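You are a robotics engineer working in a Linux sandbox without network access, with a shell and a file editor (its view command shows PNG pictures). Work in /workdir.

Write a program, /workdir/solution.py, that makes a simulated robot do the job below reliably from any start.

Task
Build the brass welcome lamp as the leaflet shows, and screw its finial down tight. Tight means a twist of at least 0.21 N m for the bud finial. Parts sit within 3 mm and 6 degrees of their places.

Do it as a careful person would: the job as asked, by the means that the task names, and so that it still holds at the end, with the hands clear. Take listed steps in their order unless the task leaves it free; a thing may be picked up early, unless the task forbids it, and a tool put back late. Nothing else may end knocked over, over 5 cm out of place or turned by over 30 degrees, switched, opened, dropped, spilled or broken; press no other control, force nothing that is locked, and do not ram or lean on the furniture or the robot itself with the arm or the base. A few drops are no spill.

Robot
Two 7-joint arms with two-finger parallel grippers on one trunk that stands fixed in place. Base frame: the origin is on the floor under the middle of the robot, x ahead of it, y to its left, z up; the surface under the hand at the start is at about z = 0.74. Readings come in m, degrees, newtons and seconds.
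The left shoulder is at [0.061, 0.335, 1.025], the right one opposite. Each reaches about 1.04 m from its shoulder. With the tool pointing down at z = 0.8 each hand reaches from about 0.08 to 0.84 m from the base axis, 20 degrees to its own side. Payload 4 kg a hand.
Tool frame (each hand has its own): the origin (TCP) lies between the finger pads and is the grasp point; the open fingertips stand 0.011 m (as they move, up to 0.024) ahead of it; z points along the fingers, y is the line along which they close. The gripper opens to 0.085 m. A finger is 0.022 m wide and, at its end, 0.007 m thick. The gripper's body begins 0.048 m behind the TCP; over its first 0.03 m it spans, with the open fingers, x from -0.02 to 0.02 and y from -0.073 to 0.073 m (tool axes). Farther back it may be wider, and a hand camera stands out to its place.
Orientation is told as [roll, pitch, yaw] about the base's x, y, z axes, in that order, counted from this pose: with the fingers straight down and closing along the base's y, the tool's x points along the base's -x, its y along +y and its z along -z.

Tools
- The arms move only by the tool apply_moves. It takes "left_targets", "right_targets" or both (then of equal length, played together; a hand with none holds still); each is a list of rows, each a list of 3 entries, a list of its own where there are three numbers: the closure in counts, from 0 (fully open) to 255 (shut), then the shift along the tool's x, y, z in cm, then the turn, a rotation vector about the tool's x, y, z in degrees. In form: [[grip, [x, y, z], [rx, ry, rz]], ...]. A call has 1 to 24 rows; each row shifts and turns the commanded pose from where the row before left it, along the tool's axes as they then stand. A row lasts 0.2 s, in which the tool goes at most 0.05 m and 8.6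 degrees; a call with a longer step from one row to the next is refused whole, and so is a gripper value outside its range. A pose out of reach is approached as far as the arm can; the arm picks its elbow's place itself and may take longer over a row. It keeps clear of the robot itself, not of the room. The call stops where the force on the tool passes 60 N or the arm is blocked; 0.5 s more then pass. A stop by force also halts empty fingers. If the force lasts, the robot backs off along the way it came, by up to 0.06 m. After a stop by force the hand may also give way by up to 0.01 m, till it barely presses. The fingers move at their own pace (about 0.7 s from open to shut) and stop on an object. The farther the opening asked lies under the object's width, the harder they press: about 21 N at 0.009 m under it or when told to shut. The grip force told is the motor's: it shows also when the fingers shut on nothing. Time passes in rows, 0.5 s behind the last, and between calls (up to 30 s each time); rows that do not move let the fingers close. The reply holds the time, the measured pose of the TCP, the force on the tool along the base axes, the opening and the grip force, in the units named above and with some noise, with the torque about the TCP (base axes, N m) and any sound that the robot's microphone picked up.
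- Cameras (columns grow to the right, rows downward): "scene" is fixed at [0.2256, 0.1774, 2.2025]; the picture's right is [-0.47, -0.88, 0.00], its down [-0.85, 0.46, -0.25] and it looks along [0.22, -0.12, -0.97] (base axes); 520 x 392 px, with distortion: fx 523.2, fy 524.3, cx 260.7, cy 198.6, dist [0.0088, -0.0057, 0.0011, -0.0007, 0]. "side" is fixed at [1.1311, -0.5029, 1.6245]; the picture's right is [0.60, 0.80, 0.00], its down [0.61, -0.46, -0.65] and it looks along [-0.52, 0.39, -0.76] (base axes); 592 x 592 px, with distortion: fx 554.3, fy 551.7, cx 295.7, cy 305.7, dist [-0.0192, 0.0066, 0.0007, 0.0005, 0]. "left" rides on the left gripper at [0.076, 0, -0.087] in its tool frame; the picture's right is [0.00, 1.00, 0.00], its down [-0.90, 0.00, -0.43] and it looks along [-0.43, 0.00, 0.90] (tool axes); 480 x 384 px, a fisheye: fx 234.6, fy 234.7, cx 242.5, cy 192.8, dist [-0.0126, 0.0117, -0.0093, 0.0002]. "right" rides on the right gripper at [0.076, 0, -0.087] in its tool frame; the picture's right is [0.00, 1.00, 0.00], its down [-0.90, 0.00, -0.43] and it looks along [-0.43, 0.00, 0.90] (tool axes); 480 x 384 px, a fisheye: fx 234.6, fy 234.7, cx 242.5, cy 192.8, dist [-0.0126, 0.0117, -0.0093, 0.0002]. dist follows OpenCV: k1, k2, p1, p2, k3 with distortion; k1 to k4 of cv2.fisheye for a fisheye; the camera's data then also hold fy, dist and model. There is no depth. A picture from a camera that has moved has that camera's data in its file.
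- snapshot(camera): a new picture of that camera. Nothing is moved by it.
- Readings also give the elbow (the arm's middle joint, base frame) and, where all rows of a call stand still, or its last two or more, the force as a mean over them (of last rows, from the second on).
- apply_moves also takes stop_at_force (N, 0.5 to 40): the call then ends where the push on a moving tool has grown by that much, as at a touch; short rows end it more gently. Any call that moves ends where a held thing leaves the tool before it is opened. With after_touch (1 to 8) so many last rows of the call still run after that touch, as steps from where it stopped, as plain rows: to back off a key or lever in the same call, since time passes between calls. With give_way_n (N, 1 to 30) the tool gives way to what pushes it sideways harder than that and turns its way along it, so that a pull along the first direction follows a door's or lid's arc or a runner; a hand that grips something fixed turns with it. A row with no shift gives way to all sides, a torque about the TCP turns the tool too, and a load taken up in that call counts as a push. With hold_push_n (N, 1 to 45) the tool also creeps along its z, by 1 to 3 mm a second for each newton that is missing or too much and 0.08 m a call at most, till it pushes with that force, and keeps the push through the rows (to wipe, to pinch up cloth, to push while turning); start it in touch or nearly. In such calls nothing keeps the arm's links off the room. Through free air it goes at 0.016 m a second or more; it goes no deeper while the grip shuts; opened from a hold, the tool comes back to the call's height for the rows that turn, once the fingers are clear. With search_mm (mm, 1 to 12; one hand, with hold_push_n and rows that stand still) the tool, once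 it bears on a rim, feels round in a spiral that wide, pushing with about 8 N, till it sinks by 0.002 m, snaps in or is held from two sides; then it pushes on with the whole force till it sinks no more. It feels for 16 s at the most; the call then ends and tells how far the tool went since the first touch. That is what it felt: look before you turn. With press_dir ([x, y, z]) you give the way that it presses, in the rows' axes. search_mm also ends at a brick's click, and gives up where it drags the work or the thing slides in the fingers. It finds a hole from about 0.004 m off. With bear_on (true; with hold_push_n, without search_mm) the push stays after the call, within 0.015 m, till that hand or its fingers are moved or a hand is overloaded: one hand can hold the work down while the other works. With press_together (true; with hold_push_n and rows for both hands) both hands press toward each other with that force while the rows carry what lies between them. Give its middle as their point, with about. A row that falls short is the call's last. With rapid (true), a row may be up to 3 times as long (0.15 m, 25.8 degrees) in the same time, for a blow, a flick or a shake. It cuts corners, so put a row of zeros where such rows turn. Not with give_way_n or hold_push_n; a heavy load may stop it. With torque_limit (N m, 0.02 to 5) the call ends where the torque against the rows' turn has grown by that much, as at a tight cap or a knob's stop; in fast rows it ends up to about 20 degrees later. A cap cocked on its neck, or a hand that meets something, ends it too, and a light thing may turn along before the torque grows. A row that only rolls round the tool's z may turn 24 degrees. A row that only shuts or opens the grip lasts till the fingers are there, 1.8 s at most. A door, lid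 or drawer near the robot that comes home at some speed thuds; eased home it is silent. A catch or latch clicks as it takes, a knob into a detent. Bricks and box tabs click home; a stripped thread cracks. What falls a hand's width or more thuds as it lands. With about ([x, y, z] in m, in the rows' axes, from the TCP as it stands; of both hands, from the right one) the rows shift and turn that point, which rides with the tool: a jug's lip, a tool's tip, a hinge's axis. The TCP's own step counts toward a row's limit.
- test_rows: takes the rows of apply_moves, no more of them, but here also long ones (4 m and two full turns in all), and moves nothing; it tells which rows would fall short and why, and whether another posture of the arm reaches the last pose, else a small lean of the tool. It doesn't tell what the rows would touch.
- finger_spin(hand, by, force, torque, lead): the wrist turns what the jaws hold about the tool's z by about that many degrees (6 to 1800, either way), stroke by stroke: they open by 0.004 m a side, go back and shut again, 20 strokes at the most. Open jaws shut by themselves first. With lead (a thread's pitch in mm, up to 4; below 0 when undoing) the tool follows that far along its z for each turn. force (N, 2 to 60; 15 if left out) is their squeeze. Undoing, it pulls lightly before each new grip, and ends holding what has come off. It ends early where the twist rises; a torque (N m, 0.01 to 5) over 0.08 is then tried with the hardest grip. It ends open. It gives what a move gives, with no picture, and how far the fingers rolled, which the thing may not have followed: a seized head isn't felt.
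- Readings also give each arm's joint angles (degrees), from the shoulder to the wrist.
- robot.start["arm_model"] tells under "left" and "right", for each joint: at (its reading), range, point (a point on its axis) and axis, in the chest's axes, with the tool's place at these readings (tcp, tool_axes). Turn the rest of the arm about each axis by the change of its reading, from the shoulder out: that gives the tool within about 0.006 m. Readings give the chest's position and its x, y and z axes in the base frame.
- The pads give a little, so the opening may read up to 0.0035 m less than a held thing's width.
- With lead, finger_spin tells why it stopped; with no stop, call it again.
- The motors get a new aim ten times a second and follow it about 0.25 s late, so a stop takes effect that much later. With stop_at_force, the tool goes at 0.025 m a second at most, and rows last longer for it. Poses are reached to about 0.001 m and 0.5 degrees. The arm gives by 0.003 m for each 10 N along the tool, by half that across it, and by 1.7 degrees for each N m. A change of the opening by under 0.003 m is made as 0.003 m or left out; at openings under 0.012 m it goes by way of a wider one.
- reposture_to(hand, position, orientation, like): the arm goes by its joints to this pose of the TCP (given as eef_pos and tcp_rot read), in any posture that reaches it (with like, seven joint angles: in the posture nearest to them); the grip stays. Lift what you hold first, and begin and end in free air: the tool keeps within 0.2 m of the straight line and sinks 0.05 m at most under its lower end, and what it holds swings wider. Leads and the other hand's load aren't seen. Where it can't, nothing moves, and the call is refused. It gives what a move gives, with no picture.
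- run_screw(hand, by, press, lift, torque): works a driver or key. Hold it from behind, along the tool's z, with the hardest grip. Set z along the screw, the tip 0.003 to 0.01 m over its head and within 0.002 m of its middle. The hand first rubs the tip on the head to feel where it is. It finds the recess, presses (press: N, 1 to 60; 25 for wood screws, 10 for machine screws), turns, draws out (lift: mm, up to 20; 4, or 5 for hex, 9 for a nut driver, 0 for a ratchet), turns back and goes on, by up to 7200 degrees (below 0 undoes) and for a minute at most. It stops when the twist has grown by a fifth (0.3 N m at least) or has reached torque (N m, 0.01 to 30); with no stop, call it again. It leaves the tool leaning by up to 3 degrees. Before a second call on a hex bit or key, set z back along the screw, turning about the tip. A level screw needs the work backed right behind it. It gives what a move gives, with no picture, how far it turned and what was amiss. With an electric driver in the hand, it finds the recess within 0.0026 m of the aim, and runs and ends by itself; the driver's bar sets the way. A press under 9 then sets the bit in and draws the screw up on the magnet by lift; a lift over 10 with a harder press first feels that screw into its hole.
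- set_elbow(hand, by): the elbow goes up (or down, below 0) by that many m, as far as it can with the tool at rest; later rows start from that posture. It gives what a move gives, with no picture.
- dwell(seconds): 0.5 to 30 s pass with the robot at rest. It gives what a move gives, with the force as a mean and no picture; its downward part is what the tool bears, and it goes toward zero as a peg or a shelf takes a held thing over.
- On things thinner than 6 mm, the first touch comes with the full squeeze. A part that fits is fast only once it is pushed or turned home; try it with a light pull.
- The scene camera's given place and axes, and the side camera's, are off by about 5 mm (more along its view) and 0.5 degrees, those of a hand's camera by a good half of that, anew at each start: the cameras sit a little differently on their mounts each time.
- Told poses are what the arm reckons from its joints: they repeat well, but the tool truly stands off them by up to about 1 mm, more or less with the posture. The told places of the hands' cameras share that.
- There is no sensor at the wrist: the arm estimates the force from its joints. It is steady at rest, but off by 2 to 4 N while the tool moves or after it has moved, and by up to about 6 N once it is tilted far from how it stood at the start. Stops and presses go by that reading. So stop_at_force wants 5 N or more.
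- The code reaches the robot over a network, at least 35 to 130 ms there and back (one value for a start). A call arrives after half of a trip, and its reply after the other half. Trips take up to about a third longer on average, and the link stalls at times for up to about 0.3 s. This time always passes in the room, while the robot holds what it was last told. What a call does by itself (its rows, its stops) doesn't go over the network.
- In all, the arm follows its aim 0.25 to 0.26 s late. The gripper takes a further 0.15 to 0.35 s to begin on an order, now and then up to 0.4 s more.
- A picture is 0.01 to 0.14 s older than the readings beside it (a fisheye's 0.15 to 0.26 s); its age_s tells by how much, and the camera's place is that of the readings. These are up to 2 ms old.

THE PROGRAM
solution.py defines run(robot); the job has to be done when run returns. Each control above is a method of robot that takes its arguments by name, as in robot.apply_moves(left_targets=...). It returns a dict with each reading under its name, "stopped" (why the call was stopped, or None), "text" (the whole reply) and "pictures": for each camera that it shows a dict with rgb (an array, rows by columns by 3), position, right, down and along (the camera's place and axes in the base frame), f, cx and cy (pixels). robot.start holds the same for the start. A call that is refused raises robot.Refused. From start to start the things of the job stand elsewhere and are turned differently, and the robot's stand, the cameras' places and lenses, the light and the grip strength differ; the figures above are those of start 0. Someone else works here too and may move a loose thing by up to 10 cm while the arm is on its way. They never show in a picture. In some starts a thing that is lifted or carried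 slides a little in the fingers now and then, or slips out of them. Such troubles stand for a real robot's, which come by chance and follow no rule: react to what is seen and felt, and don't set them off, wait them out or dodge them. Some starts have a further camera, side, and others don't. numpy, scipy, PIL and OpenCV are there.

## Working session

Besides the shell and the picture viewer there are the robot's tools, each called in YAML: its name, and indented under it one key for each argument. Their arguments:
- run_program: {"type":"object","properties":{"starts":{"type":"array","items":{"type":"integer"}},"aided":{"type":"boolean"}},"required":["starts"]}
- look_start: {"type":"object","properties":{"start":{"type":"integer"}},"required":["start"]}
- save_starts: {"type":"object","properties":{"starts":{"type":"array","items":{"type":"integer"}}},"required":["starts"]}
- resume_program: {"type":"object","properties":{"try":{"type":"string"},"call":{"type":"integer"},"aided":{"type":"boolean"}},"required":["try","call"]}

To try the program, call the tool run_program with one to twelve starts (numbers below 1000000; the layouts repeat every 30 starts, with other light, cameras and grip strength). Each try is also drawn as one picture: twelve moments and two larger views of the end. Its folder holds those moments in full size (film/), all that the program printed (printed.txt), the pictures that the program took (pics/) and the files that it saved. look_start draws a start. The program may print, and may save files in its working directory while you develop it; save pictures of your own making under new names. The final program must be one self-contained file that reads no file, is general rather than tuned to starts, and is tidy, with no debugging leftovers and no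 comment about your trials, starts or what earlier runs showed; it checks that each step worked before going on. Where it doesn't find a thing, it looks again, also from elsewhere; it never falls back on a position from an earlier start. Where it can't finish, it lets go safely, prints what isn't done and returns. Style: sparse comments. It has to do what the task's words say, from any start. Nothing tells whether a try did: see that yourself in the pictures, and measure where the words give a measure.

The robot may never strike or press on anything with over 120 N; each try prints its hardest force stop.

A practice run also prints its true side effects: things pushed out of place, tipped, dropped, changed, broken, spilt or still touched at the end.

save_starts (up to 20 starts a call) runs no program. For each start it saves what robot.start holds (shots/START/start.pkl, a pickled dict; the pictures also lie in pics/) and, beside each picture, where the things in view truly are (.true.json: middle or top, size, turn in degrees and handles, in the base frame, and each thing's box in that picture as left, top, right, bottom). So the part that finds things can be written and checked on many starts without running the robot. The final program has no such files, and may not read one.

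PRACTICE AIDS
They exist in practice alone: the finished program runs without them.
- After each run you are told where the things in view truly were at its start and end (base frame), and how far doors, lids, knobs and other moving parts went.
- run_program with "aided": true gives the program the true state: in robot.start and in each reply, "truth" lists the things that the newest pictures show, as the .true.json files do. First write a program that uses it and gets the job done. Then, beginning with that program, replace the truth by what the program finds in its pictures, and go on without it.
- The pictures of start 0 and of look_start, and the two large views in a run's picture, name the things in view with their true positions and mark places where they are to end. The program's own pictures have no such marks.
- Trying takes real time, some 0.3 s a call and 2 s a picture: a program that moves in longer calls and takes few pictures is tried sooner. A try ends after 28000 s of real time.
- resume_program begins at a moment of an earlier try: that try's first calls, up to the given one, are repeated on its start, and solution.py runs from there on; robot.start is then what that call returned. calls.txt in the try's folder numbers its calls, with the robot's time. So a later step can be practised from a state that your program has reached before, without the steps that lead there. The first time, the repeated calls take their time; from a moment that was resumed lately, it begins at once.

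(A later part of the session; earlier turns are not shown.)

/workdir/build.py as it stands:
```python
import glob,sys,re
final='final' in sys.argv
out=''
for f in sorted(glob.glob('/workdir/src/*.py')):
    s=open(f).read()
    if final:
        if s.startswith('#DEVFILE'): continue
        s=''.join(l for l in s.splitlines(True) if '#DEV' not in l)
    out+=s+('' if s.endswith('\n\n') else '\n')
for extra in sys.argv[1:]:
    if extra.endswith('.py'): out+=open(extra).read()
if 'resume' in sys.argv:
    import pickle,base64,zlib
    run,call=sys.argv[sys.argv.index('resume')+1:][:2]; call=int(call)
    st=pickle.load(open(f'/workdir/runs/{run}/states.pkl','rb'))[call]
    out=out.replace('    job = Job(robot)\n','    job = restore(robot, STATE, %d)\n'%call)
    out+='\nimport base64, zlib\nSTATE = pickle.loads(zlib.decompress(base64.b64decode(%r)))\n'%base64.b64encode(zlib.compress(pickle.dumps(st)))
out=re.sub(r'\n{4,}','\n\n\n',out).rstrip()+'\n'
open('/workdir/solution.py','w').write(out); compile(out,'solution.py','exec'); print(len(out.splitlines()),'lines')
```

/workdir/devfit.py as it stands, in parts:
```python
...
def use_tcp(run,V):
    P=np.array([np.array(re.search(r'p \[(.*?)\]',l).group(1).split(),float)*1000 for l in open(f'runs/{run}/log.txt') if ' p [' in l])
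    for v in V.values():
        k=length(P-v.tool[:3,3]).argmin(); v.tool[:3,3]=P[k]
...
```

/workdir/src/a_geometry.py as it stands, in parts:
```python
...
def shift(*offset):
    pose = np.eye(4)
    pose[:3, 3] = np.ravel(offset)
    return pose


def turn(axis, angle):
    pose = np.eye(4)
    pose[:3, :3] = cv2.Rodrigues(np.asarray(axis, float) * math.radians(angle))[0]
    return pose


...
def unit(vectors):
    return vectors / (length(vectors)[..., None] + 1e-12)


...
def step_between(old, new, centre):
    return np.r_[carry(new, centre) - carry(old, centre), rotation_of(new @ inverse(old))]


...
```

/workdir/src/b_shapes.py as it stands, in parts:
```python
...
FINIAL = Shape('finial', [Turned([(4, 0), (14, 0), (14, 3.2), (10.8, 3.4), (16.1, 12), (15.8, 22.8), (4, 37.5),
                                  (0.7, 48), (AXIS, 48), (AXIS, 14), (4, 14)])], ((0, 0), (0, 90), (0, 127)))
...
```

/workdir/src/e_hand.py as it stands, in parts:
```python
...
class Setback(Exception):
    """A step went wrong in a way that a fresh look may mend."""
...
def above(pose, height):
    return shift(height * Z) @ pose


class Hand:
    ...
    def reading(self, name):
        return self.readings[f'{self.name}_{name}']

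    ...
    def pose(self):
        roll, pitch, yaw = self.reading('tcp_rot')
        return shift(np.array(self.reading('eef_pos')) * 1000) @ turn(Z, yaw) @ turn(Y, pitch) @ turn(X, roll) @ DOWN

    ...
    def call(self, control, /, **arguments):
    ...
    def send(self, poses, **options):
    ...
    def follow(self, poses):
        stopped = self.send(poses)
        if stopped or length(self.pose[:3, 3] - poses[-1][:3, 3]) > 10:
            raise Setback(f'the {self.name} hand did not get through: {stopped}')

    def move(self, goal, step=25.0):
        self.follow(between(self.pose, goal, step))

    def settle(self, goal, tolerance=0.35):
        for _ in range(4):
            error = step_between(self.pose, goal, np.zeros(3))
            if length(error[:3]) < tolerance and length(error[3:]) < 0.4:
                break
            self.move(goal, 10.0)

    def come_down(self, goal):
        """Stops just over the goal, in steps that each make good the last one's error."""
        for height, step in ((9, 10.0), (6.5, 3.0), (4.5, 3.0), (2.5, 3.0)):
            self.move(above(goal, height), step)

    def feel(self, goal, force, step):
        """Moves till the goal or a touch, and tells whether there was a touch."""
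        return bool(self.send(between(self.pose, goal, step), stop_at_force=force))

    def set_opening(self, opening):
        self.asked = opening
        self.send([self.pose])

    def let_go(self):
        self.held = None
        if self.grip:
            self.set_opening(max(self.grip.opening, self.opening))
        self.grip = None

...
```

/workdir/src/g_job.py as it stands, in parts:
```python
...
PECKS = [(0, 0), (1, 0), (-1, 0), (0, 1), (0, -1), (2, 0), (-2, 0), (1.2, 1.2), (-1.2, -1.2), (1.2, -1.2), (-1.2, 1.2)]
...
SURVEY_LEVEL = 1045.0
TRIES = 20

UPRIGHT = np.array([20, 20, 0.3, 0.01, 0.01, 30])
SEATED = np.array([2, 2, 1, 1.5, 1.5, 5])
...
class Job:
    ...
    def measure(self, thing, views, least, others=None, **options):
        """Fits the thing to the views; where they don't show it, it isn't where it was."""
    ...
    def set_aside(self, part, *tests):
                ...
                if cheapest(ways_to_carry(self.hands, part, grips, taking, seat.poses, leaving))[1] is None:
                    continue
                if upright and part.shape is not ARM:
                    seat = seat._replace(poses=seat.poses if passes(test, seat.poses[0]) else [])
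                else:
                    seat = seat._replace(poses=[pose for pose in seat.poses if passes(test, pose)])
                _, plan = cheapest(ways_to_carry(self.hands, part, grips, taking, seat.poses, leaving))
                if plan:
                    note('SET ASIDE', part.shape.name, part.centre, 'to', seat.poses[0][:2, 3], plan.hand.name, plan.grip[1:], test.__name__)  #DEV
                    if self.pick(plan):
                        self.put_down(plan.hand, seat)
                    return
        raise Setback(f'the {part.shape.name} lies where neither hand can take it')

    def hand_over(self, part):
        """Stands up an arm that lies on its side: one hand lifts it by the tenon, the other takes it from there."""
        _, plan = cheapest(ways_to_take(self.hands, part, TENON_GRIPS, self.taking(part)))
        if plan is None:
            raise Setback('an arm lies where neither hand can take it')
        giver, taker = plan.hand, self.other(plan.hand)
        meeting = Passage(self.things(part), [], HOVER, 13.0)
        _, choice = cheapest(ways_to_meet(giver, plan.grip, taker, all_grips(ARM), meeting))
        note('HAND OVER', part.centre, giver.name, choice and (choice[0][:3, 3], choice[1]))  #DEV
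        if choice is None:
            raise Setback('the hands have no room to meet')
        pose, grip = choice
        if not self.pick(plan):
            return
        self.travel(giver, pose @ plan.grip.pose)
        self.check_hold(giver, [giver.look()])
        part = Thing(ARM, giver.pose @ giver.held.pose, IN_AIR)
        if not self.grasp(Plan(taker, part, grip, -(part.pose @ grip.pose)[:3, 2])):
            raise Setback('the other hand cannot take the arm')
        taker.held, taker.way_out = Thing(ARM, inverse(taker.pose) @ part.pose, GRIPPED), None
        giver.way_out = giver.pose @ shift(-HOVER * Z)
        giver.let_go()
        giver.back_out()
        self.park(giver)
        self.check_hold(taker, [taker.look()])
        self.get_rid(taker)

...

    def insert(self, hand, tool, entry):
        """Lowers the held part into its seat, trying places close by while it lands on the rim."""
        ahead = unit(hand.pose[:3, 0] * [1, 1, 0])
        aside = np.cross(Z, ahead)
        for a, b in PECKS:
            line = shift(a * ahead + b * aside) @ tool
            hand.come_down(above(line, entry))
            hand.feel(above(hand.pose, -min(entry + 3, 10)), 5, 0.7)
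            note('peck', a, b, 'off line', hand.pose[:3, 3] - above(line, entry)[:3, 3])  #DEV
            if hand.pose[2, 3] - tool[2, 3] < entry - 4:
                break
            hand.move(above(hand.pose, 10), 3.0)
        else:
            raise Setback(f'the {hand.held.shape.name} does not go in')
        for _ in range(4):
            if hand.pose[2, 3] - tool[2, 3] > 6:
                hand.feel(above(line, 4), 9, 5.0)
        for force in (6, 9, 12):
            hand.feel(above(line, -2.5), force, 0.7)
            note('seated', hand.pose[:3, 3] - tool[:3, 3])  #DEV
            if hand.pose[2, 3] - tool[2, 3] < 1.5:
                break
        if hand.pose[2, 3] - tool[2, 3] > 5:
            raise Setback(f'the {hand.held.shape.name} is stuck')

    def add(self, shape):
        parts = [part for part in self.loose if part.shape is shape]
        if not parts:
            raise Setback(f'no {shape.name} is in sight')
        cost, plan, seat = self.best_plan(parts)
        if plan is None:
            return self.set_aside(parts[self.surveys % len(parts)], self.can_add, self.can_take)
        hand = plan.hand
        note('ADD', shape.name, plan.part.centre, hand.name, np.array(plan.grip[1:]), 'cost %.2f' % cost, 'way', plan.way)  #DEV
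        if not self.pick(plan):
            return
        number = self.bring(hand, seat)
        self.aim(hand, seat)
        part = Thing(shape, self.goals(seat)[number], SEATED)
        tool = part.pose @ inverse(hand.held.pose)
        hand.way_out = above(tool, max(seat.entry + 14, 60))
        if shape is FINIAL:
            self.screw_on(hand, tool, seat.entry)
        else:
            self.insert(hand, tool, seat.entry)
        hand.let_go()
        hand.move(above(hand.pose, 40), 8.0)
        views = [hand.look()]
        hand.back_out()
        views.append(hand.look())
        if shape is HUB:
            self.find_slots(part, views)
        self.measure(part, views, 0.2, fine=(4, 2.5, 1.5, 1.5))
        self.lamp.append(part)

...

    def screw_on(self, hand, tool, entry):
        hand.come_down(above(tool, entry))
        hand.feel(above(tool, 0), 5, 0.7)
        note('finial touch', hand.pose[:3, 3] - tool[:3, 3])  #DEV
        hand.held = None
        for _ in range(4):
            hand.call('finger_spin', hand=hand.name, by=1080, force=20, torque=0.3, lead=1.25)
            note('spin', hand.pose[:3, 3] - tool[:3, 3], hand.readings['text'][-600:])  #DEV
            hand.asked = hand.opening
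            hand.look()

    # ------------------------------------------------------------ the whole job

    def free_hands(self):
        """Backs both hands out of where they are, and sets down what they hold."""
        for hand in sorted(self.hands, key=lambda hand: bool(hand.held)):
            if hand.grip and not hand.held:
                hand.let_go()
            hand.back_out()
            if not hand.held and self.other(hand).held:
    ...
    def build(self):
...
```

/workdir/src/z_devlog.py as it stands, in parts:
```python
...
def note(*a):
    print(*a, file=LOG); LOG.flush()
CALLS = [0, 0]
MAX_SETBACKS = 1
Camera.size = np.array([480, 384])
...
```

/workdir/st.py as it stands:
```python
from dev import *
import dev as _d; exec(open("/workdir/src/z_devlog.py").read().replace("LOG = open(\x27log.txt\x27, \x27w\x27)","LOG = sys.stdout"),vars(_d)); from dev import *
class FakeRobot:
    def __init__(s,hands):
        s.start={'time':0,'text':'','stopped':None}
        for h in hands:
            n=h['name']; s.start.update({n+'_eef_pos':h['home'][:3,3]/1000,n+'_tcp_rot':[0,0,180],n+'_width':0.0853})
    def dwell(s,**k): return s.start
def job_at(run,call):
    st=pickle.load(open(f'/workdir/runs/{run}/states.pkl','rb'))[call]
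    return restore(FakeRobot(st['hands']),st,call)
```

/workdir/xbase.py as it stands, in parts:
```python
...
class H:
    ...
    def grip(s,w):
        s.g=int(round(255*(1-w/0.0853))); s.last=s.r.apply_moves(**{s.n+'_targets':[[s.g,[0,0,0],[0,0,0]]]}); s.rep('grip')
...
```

View /workdir/v/d.png

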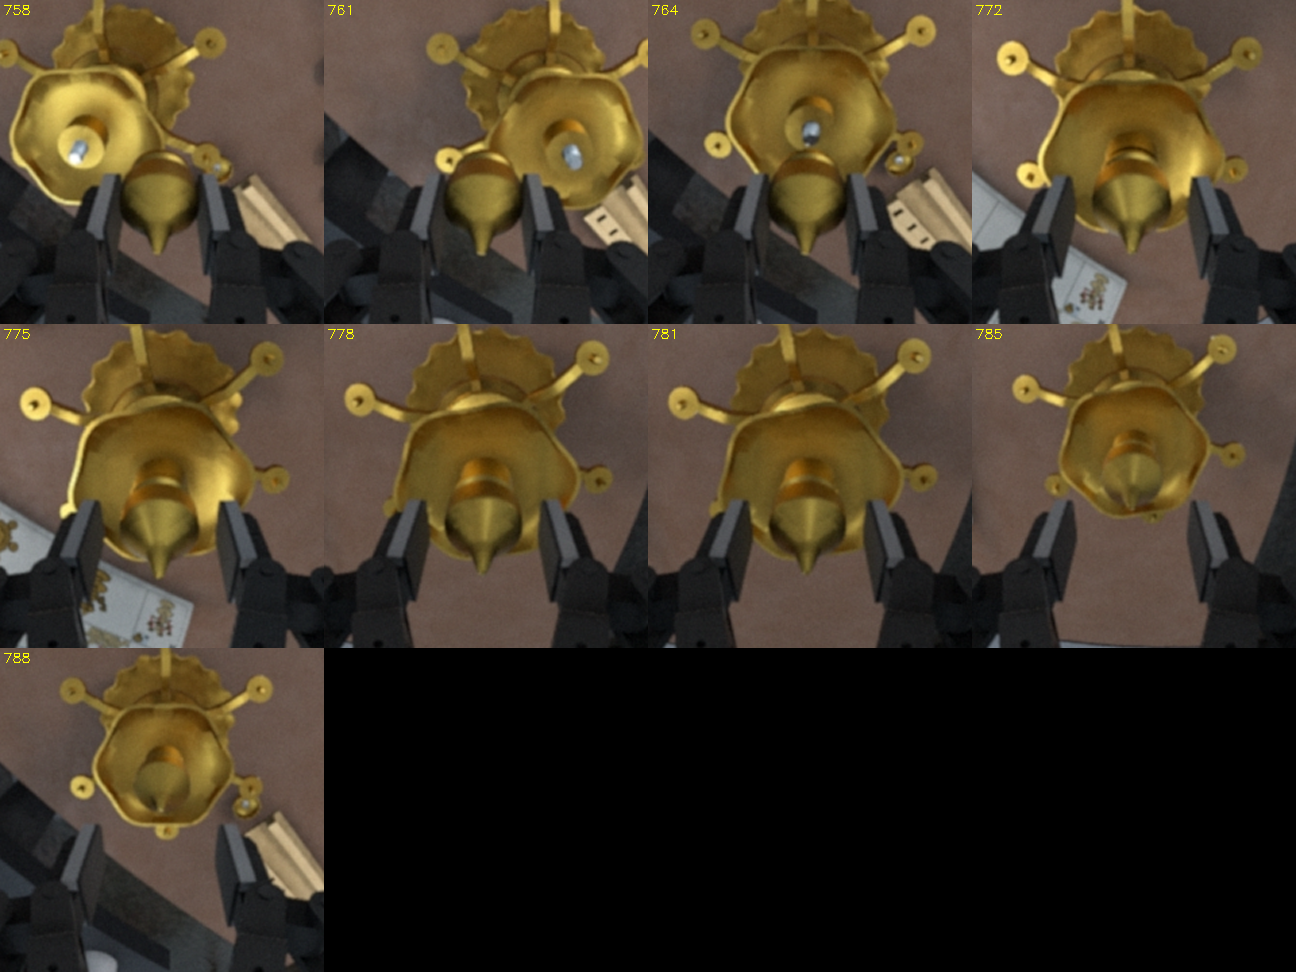

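View /workdir/runs/018_start1/film.png

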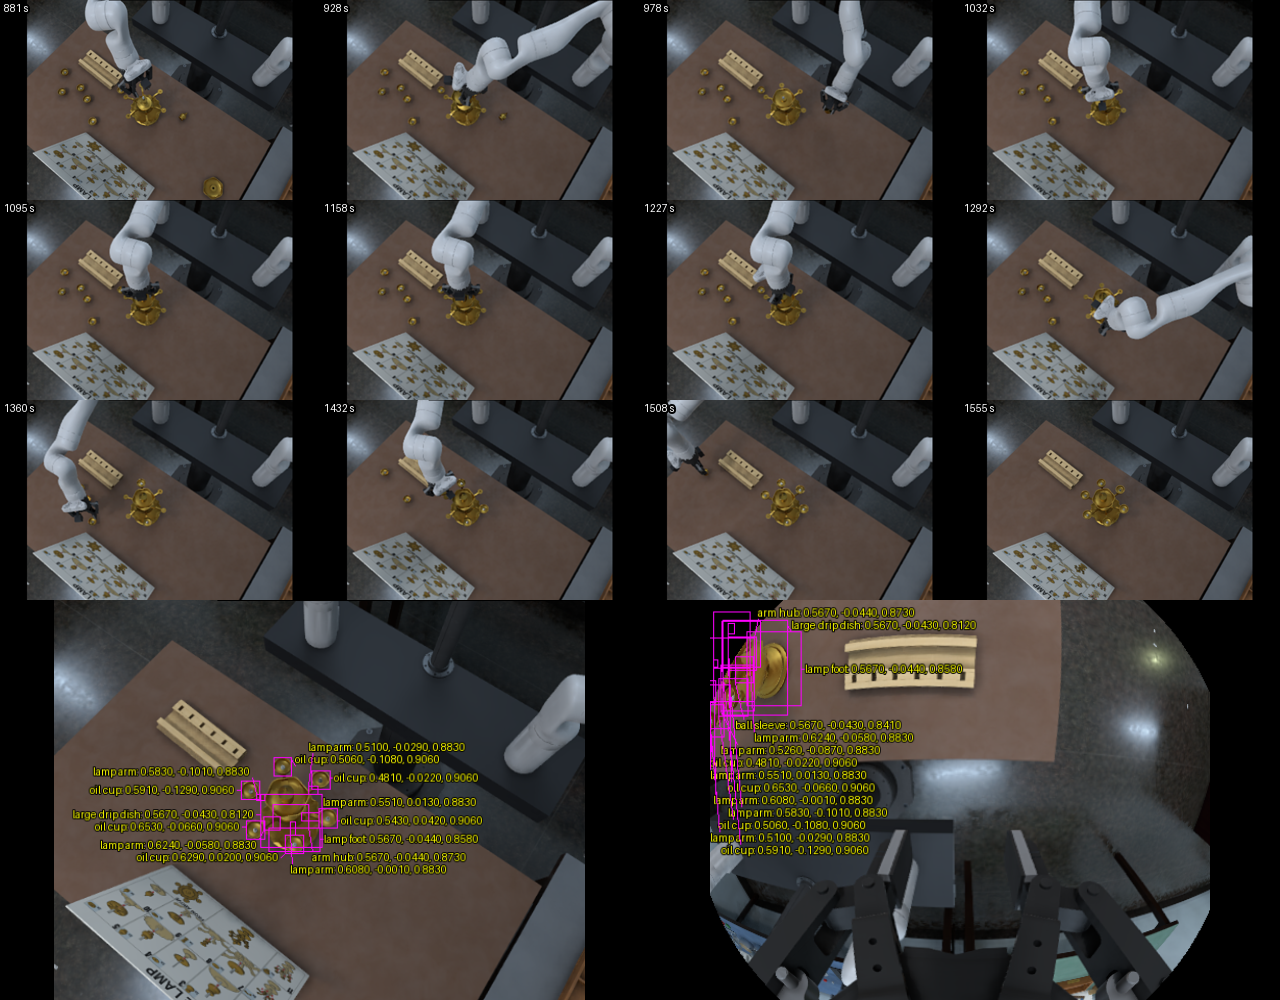

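```bash
cd /workdir; cat > solution.py <<'E'
import numpy as np
def run(robot):
    def show(tag,r):
        print(tag,'yaw %.2f'%r['right_tcp_rot'][2],'Mz %.2f'%r['right_moment'][2],'w %.1f'%(r['right_width']*1000),'g %.0f'%r['right_gripper_force'],(r['stopped'] or '')[:60])
    def truth():
        r=robot.snapshot(camera='right'); t=r.get('truth',[])
        print([ (x.get('name'),x.get('turn',x.get('turned'))) for x in t if 'finial' in str(x) or 'foot' in str(x) or 'small' in str(x)] , len(t))
    def roll(g,a,n=1): return robot.apply_moves(right_targets=[[g,[0,0,0],[0,0,a]]]*n+[[g,[0,0,0],[0,0,0]]]*3)
    truth()
    show('open',roll(110,-3,3))
    for k in range(3): show('open+',roll(110,1))
    show('shut',roll(255,0))
    for k in range(7): show('shut+',roll(255,0.7))
    for k in range(4): show('shut+',roll(255,4))
    truth()
    show('open',roll(110,0))
    for k in range(2): show('open+',roll(110,1))
    for tq in (0.3,0.45,0.7):
        r=robot.finger_spin(hand='right',by=90,force=60,torque=tq,lead=1.0); show('spin %.2f rolled %s'%(tq,r.get('fingers rolled')),r); truth()
E
```

```text
(no output)
```

resume_program:
  try: "018_start1"
  call: 779
  aided: true

```text
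start 1: the program ran to its end; ended at 1310 s after 27 calls; force stops 0; side effects: none; picture: runs/019_start1/film.png
truly, at the start (base frame, m): lamp foot middle [0.602, -0.087, 0.858], turned -92.0 degrees; bell sleeve middle [0.732, -0.064, 0.758], turned -125.0 degrees; large drip dish middle [0.672, 0.1, 0.749], turned -80.0 degrees; ball sleeve middle [0.435, 0.312, 0.76], turned -81.0 degrees; arm hub middle [0.537, 0.307, 0.752], turned -129.0 degrees; lamp arm middle [0.453, -0.174, 0.75], turned 43.0 degrees; oil cup middle [0.552, -0.217, 0.753], turned -64.0 degrees; lamp arm middle [0.371, -0.26, 0.75], turned 65.0 degrees; oil cup middle [0.691, -0.323, 0.753], turned 161.0 degrees; lamp arm middle [0.528, -0.365, 0.765], turned -3.0 degrees; oil cup middle [0.649, -0.519, 0.753], turned -7.0 degrees; lamp arm middle [0.398, -0.5, 0.75], turned -64.0 degrees; oil cup middle [0.76, -0.224, 0.753], turned -40.0 degrees; lamp arm middle [0.556, -0.44, 0.761], turned 171.0 degrees; oil cup middle [0.737, -0.453, 0.753], turned 176.0 degrees; lamp arm middle [0.399, -0.366, 0.75], turned -140.0 degrees
truly, at the end (base frame, m): lamp foot middle [0.566, -0.044, 0.858], turned -88.0 degrees; large drip dish middle [0.567, -0.043, 0.812], turned -91.0 degrees; ball sleeve middle [0.567, -0.043, 0.841], turned -69.0 degrees; arm hub middle [0.567, -0.044, 0.873], turned -134.0 degrees; lamp arm middle [0.624, -0.058, 0.883], turned -14.0 degrees; oil cup middle [0.552, -0.217, 0.753], turned -64.0 degrees; lamp arm middle [0.526, -0.086, 0.883], turned -134.0 degrees; oil cup middle [0.691, -0.323, 0.753], turned 161.0 degrees; lamp arm middle [0.551, 0.013, 0.883], turned 106.0 degrees; oil cup middle [0.649, -0.519, 0.753], turned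 -7.0 degrees; lamp arm middle [0.608, -0.001, 0.883], turned 46.0 degrees; oil cup middle [0.76, -0.224, 0.753], turned -40.0 degrees; lamp arm middle [0.583, -0.101, 0.883], turned -74.0 degrees; oil cup middle [0.737, -0.453, 0.753], turned 176.0 degrees; lamp arm middle [0.51, -0.029, 0.883], turned 166.0 degrees; oil cup middle [0.665, -0.391, 0.753], turned -16.0 degrees
p arm', None), ('oil cup', None), ('lamp arm', None), ('oil cup', None), ('lamp arm', None), ('oil cup', None), ('lamp arm', None), ('oil cup', None), ('lamp arm', None), ('oil cup', None), ('lamp arm', None), ('oil cup', None)] 16
open yaw 103.90 Mz 0.16 w 47.7 g 0 
open+ yaw 102.90 Mz 0.17 w 47.7 g 0 
open+ yaw 101.90 Mz 0.05 w 47.7 g 0 
open+ yaw 100.90 Mz 0.14 w 47.7 g 0 
shut yaw 100.90 Mz 0.10 w 30.8 g 30 
shut+ yaw 100.20 Mz 0.09 w 30.8 g 30 
shut+ yaw 99.70 Mz 0.06 w 30.8 g 29 
shut+ yaw 98.90 Mz 0.14 w 30.8 g 30 
shut+ yaw 98.00 Mz 0.07 w 30.4 g 30 
shut+ yaw 97.60 Mz 0.07 w 30.4 g 30 
shut+ yaw 96.90 Mz 0.16 w 30.4 g 29 
shut+ yaw 96.30 Mz 0.21 w 30.4 g 30 
shut+ yaw 92.80 Mz 0.54 w 30.4 g 30 
shut+ yaw 88.90 Mz 0.61 w 30.4 g 30 
shut+ yaw 84.80 Mz 0.51 w 30.4 g 30 
shut+ yaw 80.90 Mz 0.60 w 30.8 g 30 
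[('lamp foot', None), ('large drip dish', None), ('ball sleeve', None), ('arm hub', None), ('lamp arm', None), ('oil cup', None), ('lamp arm', None), ('oil cup', None), ('lamp arm', None), ('oil cup', None), ('lamp arm', None), ('oil cup', None), ('lamp arm', None), ('oil cup', None), ('lamp arm', None), ('oil cup', None)] 16
open yaw 79.80 Mz 0.14 w 48.1 g 0 
open+ yaw 78.80 Mz 0.02 w 48.1 g 0 
open+ yaw 78.00 Mz 0.04 w 48.1 g 0 
spin 0.30 rolled 0.0 yaw 78.20 Mz 0.11 w 47.1 g 0 the twist at the wrist rose to the torque asked for
[('lamp foot', None), ('large drip dish', None), ('ball sleeve', None), ('arm hub', None), ('lamp arm', None), ('oil cup', None), ('lamp arm', None), ('oil cup', None), ('lamp arm', None), ('oil cup', None), ('lamp arm', None), ('oil cup', None), ('lamp arm', None), ('oil cup', None), ('lamp arm', None), ('oil cup', None)] 16
spin 0.45 rolled 28.0 yaw 45.90 Mz 0.15 w 46.4 g 0 the twist at the wrist rose to the torque asked for
[('lamp foot', None), ('large drip dish', None), ('ball sleeve', None), ('arm hub', None), ('lamp arm', None), ('oil cup', None), ('lamp arm', None), ('oil cup', None), ('lamp arm', None), ('oil cup', None), ('lamp arm', None), ('oil cup', None), ('lamp arm', None), ('oil cup', None), ('lamp arm', None), ('oil cup', None)] 16
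spin 0.70 rolled 90.0 yaw 76.30 Mz 0.18 w 45.6 g 0 
[('lamp foot', None), ('large drip dish', None), ('ball sleeve', None), ('arm hub', None), ('lamp arm', None), ('oil cup', None), ('lamp arm', None), ('oil cup', None), ('lamp arm', None), ('oil cup', None), ('lamp arm', None), ('oil cup', None), ('lamp arm', None), ('oil cup', None), ('lamp arm', None), ('oil cup', None)] 16
```

```bash
cd /workdir; python3 - <<'E'
s=open('src/g_job.py').read()
def swap(a,b,new):
    global s
    s=s[:s.index(a)]+new+s[s.index(b):]
swap("    def insert(","    def add(self",'''    def enter(self, hand, tool, entry, depth):
        """Starts the held part into its seat, trying places close by while it lands on the rim."""
        ahead = unit(hand.pose[:3, 0] * [1, 1, 0])
        for a, b in PECKS:
            line = shift(a * ahead + b * np.cross(Z, ahead)) @ tool
            hand.come_down(above(line, entry))
            hand.feel(above(hand.pose, -10.5), 5, 0.7)
            note('peck', a, b, 'off line', hand.pose[:3, 3] - above(line, entry)[:3, 3])  #DEV
            if hand.pose[2, 3] - tool[2, 3] < entry - depth:
                return line
            hand.move(above(hand.pose, 8), 3.0)
        raise Setback(f'the {hand.held.shape.name} does not go in')

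    def insert(self, hand, tool, entry):
        line = self.enter(hand, tool, entry, 4.0)
        for _ in range(4):
            if hand.pose[2, 3] - tool[2, 3] > 6:
                hand.feel(above(line, 4), 9, 5.0)
        for force in (6, 9, 12):
            hand.feel(above(line, -2.5), force, 0.7)
            note('seated', hand.pose[:3, 3] - tool[:3, 3])  #DEV
            if hand.pose[2, 3] - tool[2, 3] < 1.5:
                break
        if hand.pose[2, 3] - tool[2, 3] > 5:
            raise Setback(f'the {hand.held.shape.name} is stuck')

    def screw_on(self, hand, tool, entry):
        self.enter(hand, tool, entry, 2.5)
        hand.held = None
        for _ in range(6):
            stopped = hand.call('finger_spin', hand=hand.name, by=720, force=20, torque=1.2 * TIGHT, lead=PITCH)
            note('spin', hand.pose[:3, 3] - tool[:3, 3], hand.readings.get('fingers rolled'), stopped)  #DEV
            hand.asked = hand.grip.opening
            if (stopped or hand.pose[2, 3] - tool[2, 3] < -2) and self.tighten(hand, tool) > 1.2 * TIGHT:
                return
        raise Setback('the finial does not come tight')

    def tighten(self, hand, tool):
        """Twists the finial with the hardest grip, and tells the twist that it stood, in N m."""
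        hand.unwind()
        hand.settle(shift(tool[:3, 3] - hand.pose[:3, 3]) @ hand.pose, 1.0)
        hand.set_opening(0)
        slack = hand.twist()
        hand.send([hand.pose @ turn(Z, angle) for angle in range(1, 25)], torque_limit=1.8 * TIGHT)
        taut = hand.twist()
        hand.set_opening(hand.grip.opening)
        after = hand.twist()
        note('TWIST', slack, taut, after)  #DEV
        return taut - (slack + after) / 2

''')
swap("    def screw_on(self, hand, tool, entry):\n        hand.come_down","    # ------------------------------------------------------------ the whole job","")
s=s.replace("TRIES = 20\n","TRIES = 20\nTIGHT, PITCH = 0.21, 1.0\n")
s=s.replace("""        if shape is FINIAL:
            self.screw_on(hand, tool, seat.entry)
        else:
            self.insert(hand, tool, seat.entry)
        hand.let_go()
""","""        try:
            (self.screw_on if shape is FINIAL else self.insert)(hand, tool, seat.entry)
        except Setback as trouble:
            note('TROUBLE', trouble)  #DEV
            if hand.held:
                raise
        hand.let_go()
        hand.way_out = above(hand.pose, hand.way_out[2, 3] - hand.pose[2, 3])
""")
s=s.replace("""        self.measure(part, views, 0.2, fine=(4, 2.5, 1.5, 1.5))
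""","""        goal = part.pose
        self.measure(part, views, 0.25, fine=(4, 2.5, 1.5, 1.5))
        note('PLACED', shape.name, step_between(goal, part.pose, shape.centre))  #DEV
""")
open('src/g_job.py','w').write(s)
s=open('src/e_hand.py').read()
s=s.replace("""    def let_go(self):""","""    def unwind(self):
        \"\"\"Rolls the wrist back to the middle of its range.\"\"\"
        roll = self.reading('joint angles')[6] * self.side
        self.follow([self.pose @ turn(Z, -angle) for angle in np.linspace(0, roll, int(abs(roll) / 15) + 2)[1:]])

    def twist(self):
        \"\"\"The mean of a few readings of the torque about the vertical.\"\"\"
        readings = []
        for _ in range(5):
            self.call('dwell', seconds=0.5)
            readings.append(self.reading('moment')[2])
        return np.mean(readings)

    def let_go(self):""")
open('src/e_hand.py','w').write(s)
E
sed -i 's/MAX_SETBACKS = 1/MAX_SETBACKS = 4/' src/z_devlog.py
cat > rep.py <<'E'
"""python3 rep.py NNN : digest of a batch"""
import sys,glob,re,numpy as np
for d in sorted(g for a in sys.argv[1:] for g in glob.glob(f'/workdir/runs/{a}*')):
    try: L=open(d+'/log.txt').read().split('\n')
    except FileNotFoundError: print(d,'no log'); continue
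    out=[]; step=''; last=''
    for l in L:
        if l.startswith('STEP'): step=l[5:].split(' call')[0]; call=l.split('call ')[1].split()[0]; last=l
        elif l.startswith('survey'):
            n=l.count("', ")-l[l.index(')] ['):].count("', ") if ')] [' in l else 0; out.append(f'survey{n}')
        elif l.startswith(('SETBACK','TROUBLE')): out.append(f'\n   [{call}] {step}: {l[:110]}')
        elif l.startswith('SET ASIDE'): out.append('aside:'+l[10:].split(' [')[0])
        elif l.startswith('HAND OVER'): out.append('HANDOVER')
        elif l.startswith('TWIST'): v=[float(x) for x in l.split()[1:]]; out.append('twist%.2f'%(v[1]-(v[0]+v[2])/2))
        elif l.startswith('peck') and not l.startswith('peck 0 0'): out.append(f'peck({step}@{call})')
        elif l.startswith('PLACED'):
            v=np.array([float(x) for x in l[l.index('[')+1:l.index(']')].split()])
            if np.linalg.norm(v[:3])>2.2 or np.linalg.norm(v[3:])>3: out.append(f'OFF({step}@{call} {v})')
    print(d.split('/')[-1],'placed',sum(l.startswith('PLACED') for l in L),last[last.find('cpu'):],'|',' '.join(out))
E
python3 build.py
```

```text
1886 lines
```

run_program:
  starts: [0,2,3,4,5,6]

```text
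start 0: the program ran to its end; ended at 578 s after 348 calls; force stops 0; side effects: none; picture: runs/020_start0/film.png
truly, at the start (base frame, m): lamp foot middle [0.683, -0.118, 0.858], turned 89.0 degrees; bell sleeve middle [0.716, 0.008, 0.758], turned 82.0 degrees; large drip dish middle [0.654, 0.178, 0.749], turned -70.0 degrees; ball sleeve middle [0.564, -0.039, 0.76], turned -37.0 degrees; arm hub middle [0.559, 0.363, 0.752], turned -52.0 degrees; lamp arm middle [0.447, -0.259, 0.75], turned 179.0 degrees; oil cup middle [0.798, 0.048, 0.753], turned -26.0 degrees; lamp arm middle [0.69, -0.394, 0.75], turned -22.0 degrees; oil cup middle [0.637, -0.233, 0.753], turned 130.0 degrees; lamp arm middle [0.439, -0.356, 0.75], turned 125.0 degrees; oil cup middle [0.646, -0.311, 0.753], turned -49.0 degrees; lamp arm middle [0.55, -0.517, 0.75], turned -101.0 degrees; oil cup middle [0.72, -0.308, 0.753], turned -68.0 degrees; lamp arm middle [0.539, -0.322, 0.756], turned -77.0 degrees; oil cup middle [0.795, -0.256, 0.753], turned 114.0 degrees; lamp arm middle [0.707, -0.539, 0.75], turned 78.0 degrees
truly, at the end (base frame, m): lamp foot middle [0.584, -0.016, 0.858], turned 93.0 degrees; bell sleeve middle [0.716, 0.008, 0.758], turned 82.0 degrees; large drip dish middle [0.654, 0.178, 0.749], turned -70.0 degrees; ball sleeve middle [0.47, 0.179, 0.76], turned -42.0 degrees; arm hub middle [0.559, 0.363, 0.752], turned -52.0 degrees; lamp arm middle [0.447, -0.259, 0.75], turned 179.0 degrees; oil cup middle [0.798, 0.048, 0.753], turned -26.0 degrees; lamp arm middle [0.69, -0.394, 0.75], turned -22.0 degrees; oil cup middle [0.637, -0.233, 0.753], turned 130.0 degrees; lamp arm middle [0.439, -0.356, 0.75], turned 125.0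 degrees; oil cup middle [0.646, -0.311, 0.753], turned -49.0 degrees; lamp arm middle [0.55, -0.517, 0.75], turned -101.0 degrees; oil cup middle [0.72, -0.308, 0.753], turned -68.0 degrees; lamp arm middle [0.539, -0.322, 0.756], turned -77.0 degrees; oil cup middle [0.795, -0.256, 0.753], turned 114.0 degrees; lamp arm middle [0.707, -0.539, 0.75], turned 78.0 degrees
Not done:  1

start 2: the program ran to its end; ended at 2245 s after 1425 calls; force stops 0; side effects: wl cup3 is still touched; picture: runs/020_start2/film.png
truly, at the start (base frame, m): lamp foot middle [0.653, 0.005, 0.858], turned 69.0 degrees; bell sleeve middle [0.516, -0.134, 0.758], turned -76.0 degrees; large drip dish middle [0.63, 0.18, 0.749], turned -90.0 degrees; ball sleeve middle [0.444, 0.129, 0.76], turned -154.0 degrees; arm hub middle [0.522, 0.312, 0.752], turned -95.0 degrees; lamp arm middle [0.475, -0.223, 0.763], turned 104.0 degrees; oil cup middle [0.764, -0.268, 0.753], turned -135.0 degrees; lamp arm middle [0.426, -0.129, 0.75], turned -28.0 degrees; oil cup middle [0.6, -0.437, 0.753], turned -43.0 degrees; lamp arm middle [0.435, -0.462, 0.748], turned 6.0 degrees; oil cup middle [0.801, -0.34, 0.753], turned 80.0 degrees; lamp arm middle [0.383, -0.278, 0.75], turned -96.0 degrees; oil cup middle [0.489, -0.053, 0.753], turned -132.0 degrees; lamp arm middle [0.565, -0.518, 0.75], turned 168.0 degrees; oil cup middle [0.695, -0.149, 0.753], turned 6.0 degrees; lamp arm middle [0.617, -0.354, 0.75], turned 117.0 degrees
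truly, at the end (base frame, m): lamp foot middle [0.582, 0.009, 0.858], turned 65.0 degrees; bell sleeve middle [0.582, 0.01, 0.785], turned -75.0 degrees; large drip dish middle [0.582, 0.01, 0.812], turned -90.0 degrees; ball sleeve middle [0.583, 0.009, 0.841], turned -140.0 degrees; arm hub middle [0.582, 0.009, 0.873], turned -91.0 degrees; lamp arm middle [0.531, 0.039, 0.883], turned 149.0 degrees; oil cup middle [0.657, -0.037, 0.906], turned -15.0 degrees; lamp arm middle [0.633, 0.037, 0.883], turned 29.0 degrees; oil cup middle [0.504, -0.034, 0.906], turned -33.0 degrees; lamp arm middle [0.632, -0.022, 0.883], turned -31.0 degrees; oil cup middle [0.506, 0.054, 0.906], turned 39.0 degrees; lamp arm middle [0.581, -0.051, 0.883], turned -91.0 degrees; oil cup middle [0.488, -0.053, 0.812], turned -134.0 degrees; lamp arm middle [0.53, -0.02, 0.883], turned -151.0 degrees; oil cup middle [0.582, 0.097, 0.906], turned -10.0 degrees; lamp arm middle [0.582, 0.068, 0.883], turned 89.0 degrees
Not done:  20

start 3: the program ran to its end; ended at 2189 s after 1514 calls; force stops 0; side effects: none; picture: runs/020_start3/film.png
truly, at the start (base frame, m): lamp foot middle [0.688, 0.062, 0.858], turned 77.0 degrees; bell sleeve middle [0.455, 0.143, 0.758], turned -111.0 degrees; large drip dish middle [0.675, 0.288, 0.749], turned 5.0 degrees; ball sleeve middle [0.512, -0.036, 0.76], turned -5.0 degrees; arm hub middle [0.515, 0.281, 0.752], turned 148.0 degrees; lamp arm middle [0.655, -0.09, 0.75], turned 27.0 degrees; oil cup middle [0.382, -0.357, 0.753], turned 120.0 degrees; lamp arm middle [0.511, 0.051, 0.75], turned 42.0 degrees; oil cup middle [0.663, -0.178, 0.753], turned 142.0 degrees; lamp arm middle [0.417, -0.018, 0.75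], turned -122.0 degrees; oil cup middle [0.649, -0.291, 0.753], turned -100.0 degrees; lamp arm middle [0.542, -0.47, 0.75], turned -137.0 degrees; oil cup middle [0.739, -0.169, 0.753], turned -82.0 degrees; lamp arm middle [0.502, -0.309, 0.765], turned 2.0 degrees; oil cup middle [0.388, -0.27, 0.753], turned -33.0 degrees; lamp arm middle [0.531, -0.21, 0.761], turned -174.0 degrees
truly, at the end (base frame, m): lamp foot middle [0.583, -0.015, 0.858], turned 60.0 degrees; bell sleeve middle [0.583, -0.016, 0.785], turned -72.0 degrees; large drip dish middle [0.582, -0.015, 0.812], turned -30.0 degrees; ball sleeve middle [0.582, -0.015, 0.841], turned -99.0 degrees; arm hub middle [0.583, -0.015, 0.873], turned 98.0 degrees; lamp arm middle [0.528, 0.007, 0.883], turned 158.0 degrees; oil cup middle [0.57, 0.072, 0.906], turned 151.0 degrees; lamp arm middle [0.629, 0.022, 0.883], turned 38.0 degrees; oil cup middle [0.596, -0.102, 0.906], turned -165.0 degrees; lamp arm middle [0.536, -0.051, 0.883], turned -142.0 degrees; oil cup middle [0.513, -0.069, 0.906], turned -93.0 degrees; lamp arm middle [0.574, 0.044, 0.883], turned 98.0 degrees; oil cup middle [0.665, -0.047, 0.906], turned -58.0 degrees; lamp arm middle [0.638, -0.036, 0.883], turned -22.0 degrees; oil cup middle [0.652, 0.04, 0.906], turned -25.0 degrees; lamp arm middle [0.591, -0.073, 0.883], turned -81.0 degrees

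start 4: the program ran to its end; ended at 1158 s after 822 calls; force stops 0; side effects: none; picture: runs/020_start4/film.png
truly, at the start (base frame, m): lamp foot middle [0.514, 0.159, 0.858], turned 180.0 degrees; bell sleeve middle [0.372, 0.193, 0.758], turned -56.0 degrees; large drip dish middle [0.555, 0.37, 0.749], turned -87.0 degrees; ball sleeve middle [0.692, 0.166, 0.76], turned -28.0 degrees; arm hub middle [0.391, 0.593, 0.752], turned 152.0 degrees; lamp arm middle [0.326, -0.118, 0.75], turned -176.0 degrees; oil cup middle [0.602, 0.007, 0.753], turned -86.0 degrees; lamp arm middle [0.44, 0.028, 0.75], turned -33.0 degrees; oil cup middle [0.633, -0.338, 0.753], turned -127.0 degrees; lamp arm middle [0.358, 0.062, 0.75], turned -86.0 degrees; oil cup middle [0.631, -0.206, 0.753], turned -91.0 degrees; lamp arm middle [0.427, -0.352, 0.75], turned -159.0 degrees; oil cup middle [0.749, -0.146, 0.753], turned 92.0 degrees; lamp arm middle [0.334, -0.041, 0.75], turned 52.0 degrees; oil cup middle [0.529, -0.229, 0.753], turned 9.0 degrees; lamp arm middle [0.335, -0.222, 0.75], turned 83.0 degrees
truly, at the end (base frame, m): lamp foot middle [0.498, 0.116, 0.858], turned 177.0 degrees; bell sleeve middle [0.497, 0.117, 0.785], turned -10.0 degrees; large drip dish middle [0.498, 0.115, 0.812], turned -120.0 degrees; ball sleeve middle [0.498, 0.115, 0.841], turned -19.0 degrees; arm hub middle [0.498, 0.115, 0.873], turned -126.0 degrees; lamp arm middle [0.523, 0.061, 0.882], turned -66.0 degrees; oil cup middle [0.602, 0.007, 0.753], turned -86.0 degrees; lamp arm middle [0.557, 0.109, 0.882], turned -6.0 degrees; oil cup middle [0.633, -0.338, 0.753], turned -127.0 degrees; lamp arm middle [0.463, 0.067, 0.882], turned -126.0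 degrees; oil cup middle [0.631, -0.206, 0.753], turned -91.0 degrees; lamp arm middle [0.482, -0.397, 0.75], turned -90.0 degrees; oil cup middle [0.749, -0.146, 0.753], turned 92.0 degrees; lamp arm middle [0.439, 0.121, 0.882], turned 174.0 degrees; oil cup middle [0.529, -0.229, 0.753], turned 9.0 degrees; lamp arm middle [0.474, 0.17, 0.882], turned 114.0 degrees
Not done:  9

start 5: the program ran to its end; ended at 1976 s after 1355 calls; force stops 0; side effects: none; picture: runs/020_start5/film.png
truly, at the start (base frame, m): lamp foot middle [0.556, -0.013, 0.858], turned -89.0 degrees; bell sleeve middle [0.348, -0.038, 0.758], turned -33.0 degrees; large drip dish middle [0.568, 0.193, 0.749], turned -104.0 degrees; ball sleeve middle [0.664, -0.051, 0.76], turned -88.0 degrees; arm hub middle [0.365, 0.247, 0.752], turned 54.0 degrees; lamp arm middle [0.454, -0.049, 0.75], turned 90.0 degrees; oil cup middle [0.704, -0.141, 0.753], turned -80.0 degrees; lamp arm middle [0.482, -0.502, 0.75], turned -167.0 degrees; oil cup middle [0.551, -0.394, 0.753], turned 178.0 degrees; lamp arm middle [0.338, -0.326, 0.75], turned -15.0 degrees; oil cup middle [0.613, -0.181, 0.753], turned -154.0 degrees; lamp arm middle [0.353, -0.457, 0.75], turned 71.0 degrees; oil cup middle [0.504, -0.147, 0.753], turned -27.0 degrees; lamp arm middle [0.537, -0.27, 0.748], turned 159.0 degrees; oil cup middle [0.617, -0.491, 0.753], turned 158.0 degrees; lamp arm middle [0.443, -0.41, 0.765], turned 0.0 degrees
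truly, at the end (base frame, m): lamp foot middle [0.556, -0.013, 0.858], turned -89.0 degrees; bell sleeve middle [0.556, -0.013, 0.785], turned -78.0 degrees; large drip dish middle [0.556, -0.012, 0.812], turned -112.0 degrees; ball sleeve middle [0.556, -0.013, 0.841], turned -88.0 degrees; arm hub middle [0.556, -0.013, 0.873], turned 120.0 degrees; lamp arm middle [0.527, -0.065, 0.883], turned -120.0 degrees; oil cup middle [0.645, -0.012, 0.906], turned -80.0 degrees; lamp arm middle [0.497, -0.013, 0.883], turned 180.0 degrees; oil cup middle [0.601, -0.089, 0.906], turned 148.0 degrees; lamp arm middle [0.586, 0.038, 0.883], turned 60.0 degrees; oil cup middle [0.601, 0.064, 0.906], turned 145.0 degrees; lamp arm middle [0.526, 0.038, 0.883], turned 121.0 degrees; oil cup middle [0.467, -0.013, 0.906], turned 170.0 degrees; lamp arm middle [0.616, -0.012, 0.883], turned 0.0 degrees; oil cup middle [0.511, 0.064, 0.906], turned 144.0 degrees; lamp arm middle [0.586, -0.064, 0.883], turned -60.0 degrees

start 6: the program ran to its end; ended at 968 s after 690 calls; force stops 0; side effects: wl arm1 is still touched; picture: runs/020_start6/film.png
truly, at the start (base frame, m): lamp foot middle [0.583, 0.062, 0.858], turned 0.0 degrees; bell sleeve middle [0.713, 0.067, 0.758], turned -120.0 degrees; large drip dish middle [0.679, 0.238, 0.749], turned 72.0 degrees; ball sleeve middle [0.41, 0.046, 0.76], turned 18.0 degrees; arm hub middle [0.5, 0.25, 0.752], turned 107.0 degrees; lamp arm middle [0.67, -0.087, 0.75], turned -52.0 degrees; oil cup middle [0.529, -0.442, 0.753], turned 107.0 degrees; lamp arm middle [0.574, -0.046, 0.75], turned 10.0 degrees; oil cup middle [0.432, -0.09, 0.753], turned -24.0 degrees; lamp arm middle [0.58, -0.24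, 0.75], turned -107.0 degrees; oil cup middle [0.403, -0.194, 0.753], turned 81.0 degrees; lamp arm middle [0.483, 0.029, 0.75], turned 98.0 degrees; oil cup middle [0.757, -0.16, 0.753], turned 102.0 degrees; lamp arm middle [0.366, -0.291, 0.75], turned -19.0 degrees; oil cup middle [0.742, -0.43, 0.753], turned 117.0 degrees; lamp arm middle [0.71, -0.357, 0.75], turned 146.0 degrees
truly, at the end (base frame, m): lamp foot middle [0.553, 0.04, 0.858], turned -8.0 degrees; bell sleeve middle [0.553, 0.039, 0.785], turned -116.0 degrees; large drip dish middle [0.553, 0.04, 0.812], turned 67.0 degrees; ball sleeve middle [0.553, 0.039, 0.841], turned 8.0 degrees; arm hub middle [0.554, 0.039, 0.873], turned 104.0 degrees; lamp arm middle [0.67, -0.087, 0.75], turned -52.0 degrees; oil cup middle [0.529, -0.442, 0.753], turned 107.0 degrees; lamp arm middle [0.399, -0.499, 0.811], turned 1.0 degrees; oil cup middle [0.432, -0.09, 0.753], turned -24.0 degrees; lamp arm middle [0.58, -0.24, 0.75], turned -107.0 degrees; oil cup middle [0.403, -0.194, 0.753], turned 81.0 degrees; lamp arm middle [0.441, 0.501, 0.75], turned 91.0 degrees; oil cup middle [0.757, -0.16, 0.753], turned 102.0 degrees; lamp arm middle [0.366, -0.291, 0.75], turned -19.0 degrees; oil cup middle [0.742, -0.43, 0.753], turned 117.0 degrees; lamp arm middle [0.71, -0.357, 0.75], turned 146.0 degrees
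Not done:  5
```

```bash
cd /workdir; python3 rep.py 020
```

```text
020_start0 placed 0 cpu 140 clock 389 | survey21 aside:ball sleeve 
   [124] bell sleeve: SETBACK the arm lies where neither hand can take it survey21 
   [180] bell sleeve: SETBACK the arm lies where neither hand can take it survey21 
   [236] bell sleeve: SETBACK the arm lies where neither hand can take it survey21 
   [292] bell sleeve: SETBACK the arm lies where neither hand can take it survey21 
   [348] bell sleeve: SETBACK the arm lies where neither hand can take it
020_start2 placed 19 cpu 174 clock 1526 | survey21 aside:finial 
   [119] bell sleeve: SETBACK the bell sleeve is not where it was expected survey21 peck(arm@408) peck(arm@408) peck(arm@509) peck(arm@509) HANDOVER 
   [709] hub cap: SETBACK the left hand lost what it held survey10 
   [833] spool sleeve: SETBACK no free way for the right hand survey9 twist0.06 twist-0.11 twist-0.07 
   [1011] finial: TROUBLE the finial does not come tight 
   [1242] oil cup: SETBACK the right hand lost what it held survey3 
   [1405] oil cup: SETBACK no free way for the left hand
020_start3 placed 20 cpu 142 clock 1427 | survey21 aside:ball sleeve 
   [121] bell sleeve: SETBACK the oil cup lies where neither hand can take it survey21 aside:arm aside:arm 
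   [421] arm: SETBACK no free way for the right hand survey16 
   [510] arm: SETBACK no free way for the right hand survey16 peck(arm@640) peck(arm@640) peck(arm@699) peck(arm@749) peck(arm@749) peck(arm@849) peck(arm@849) 
   [903] hub cap: SETBACK the fingers did not shut on the hub cap survey10 aside:finial twist0.03 twist-0.07 twist0.03 
   [1139] finial: TROUBLE the finial does not come tight
020_start4 placed 8 cpu 79 clock 584 | survey21 aside:finial aside:arm 
   [287] hub: SETBACK the hub is not where it was expected survey17 
   [577] arm: SETBACK the right hand did not get through: None survey11 
   [678] arm: SETBACK the arm cannot be set down as it is held survey11 
   [698] survey: SETBACK not all parts were seen survey11 
   [766] survey: SETBACK not all parts were seen
020_start5 placed 20 cpu 128 clock 1318 | survey21 aside:arm aside:finial peck(arm@301) peck(arm@301) peck(arm@357) peck(arm@357) HANDOVER twist0.11 twist-0.03 twist-0.04 
   [784] finial: TROUBLE the finial does not come tight 
   [889] oil cup: SETBACK no free way for the left hand survey6 
   [943] oil cup: SETBACK no free way for the left hand survey6 
   [1032] oil cup: SETBACK no free way for the left hand survey6
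020_start6 placed 4 cpu 103 clock 523 | survey21 aside:arm aside:arm 
   [149] bell sleeve: SETBACK the fingers did not shut on the bell sleeve survey21 
   [409] arm: SETBACK no free way for the right hand survey16 
   [497] arm: SETBACK no free way for the right hand survey16 
   [585] arm: SETBACK no free way for the right hand survey16 
   [671] arm: SETBACK no free way for the right hand
```

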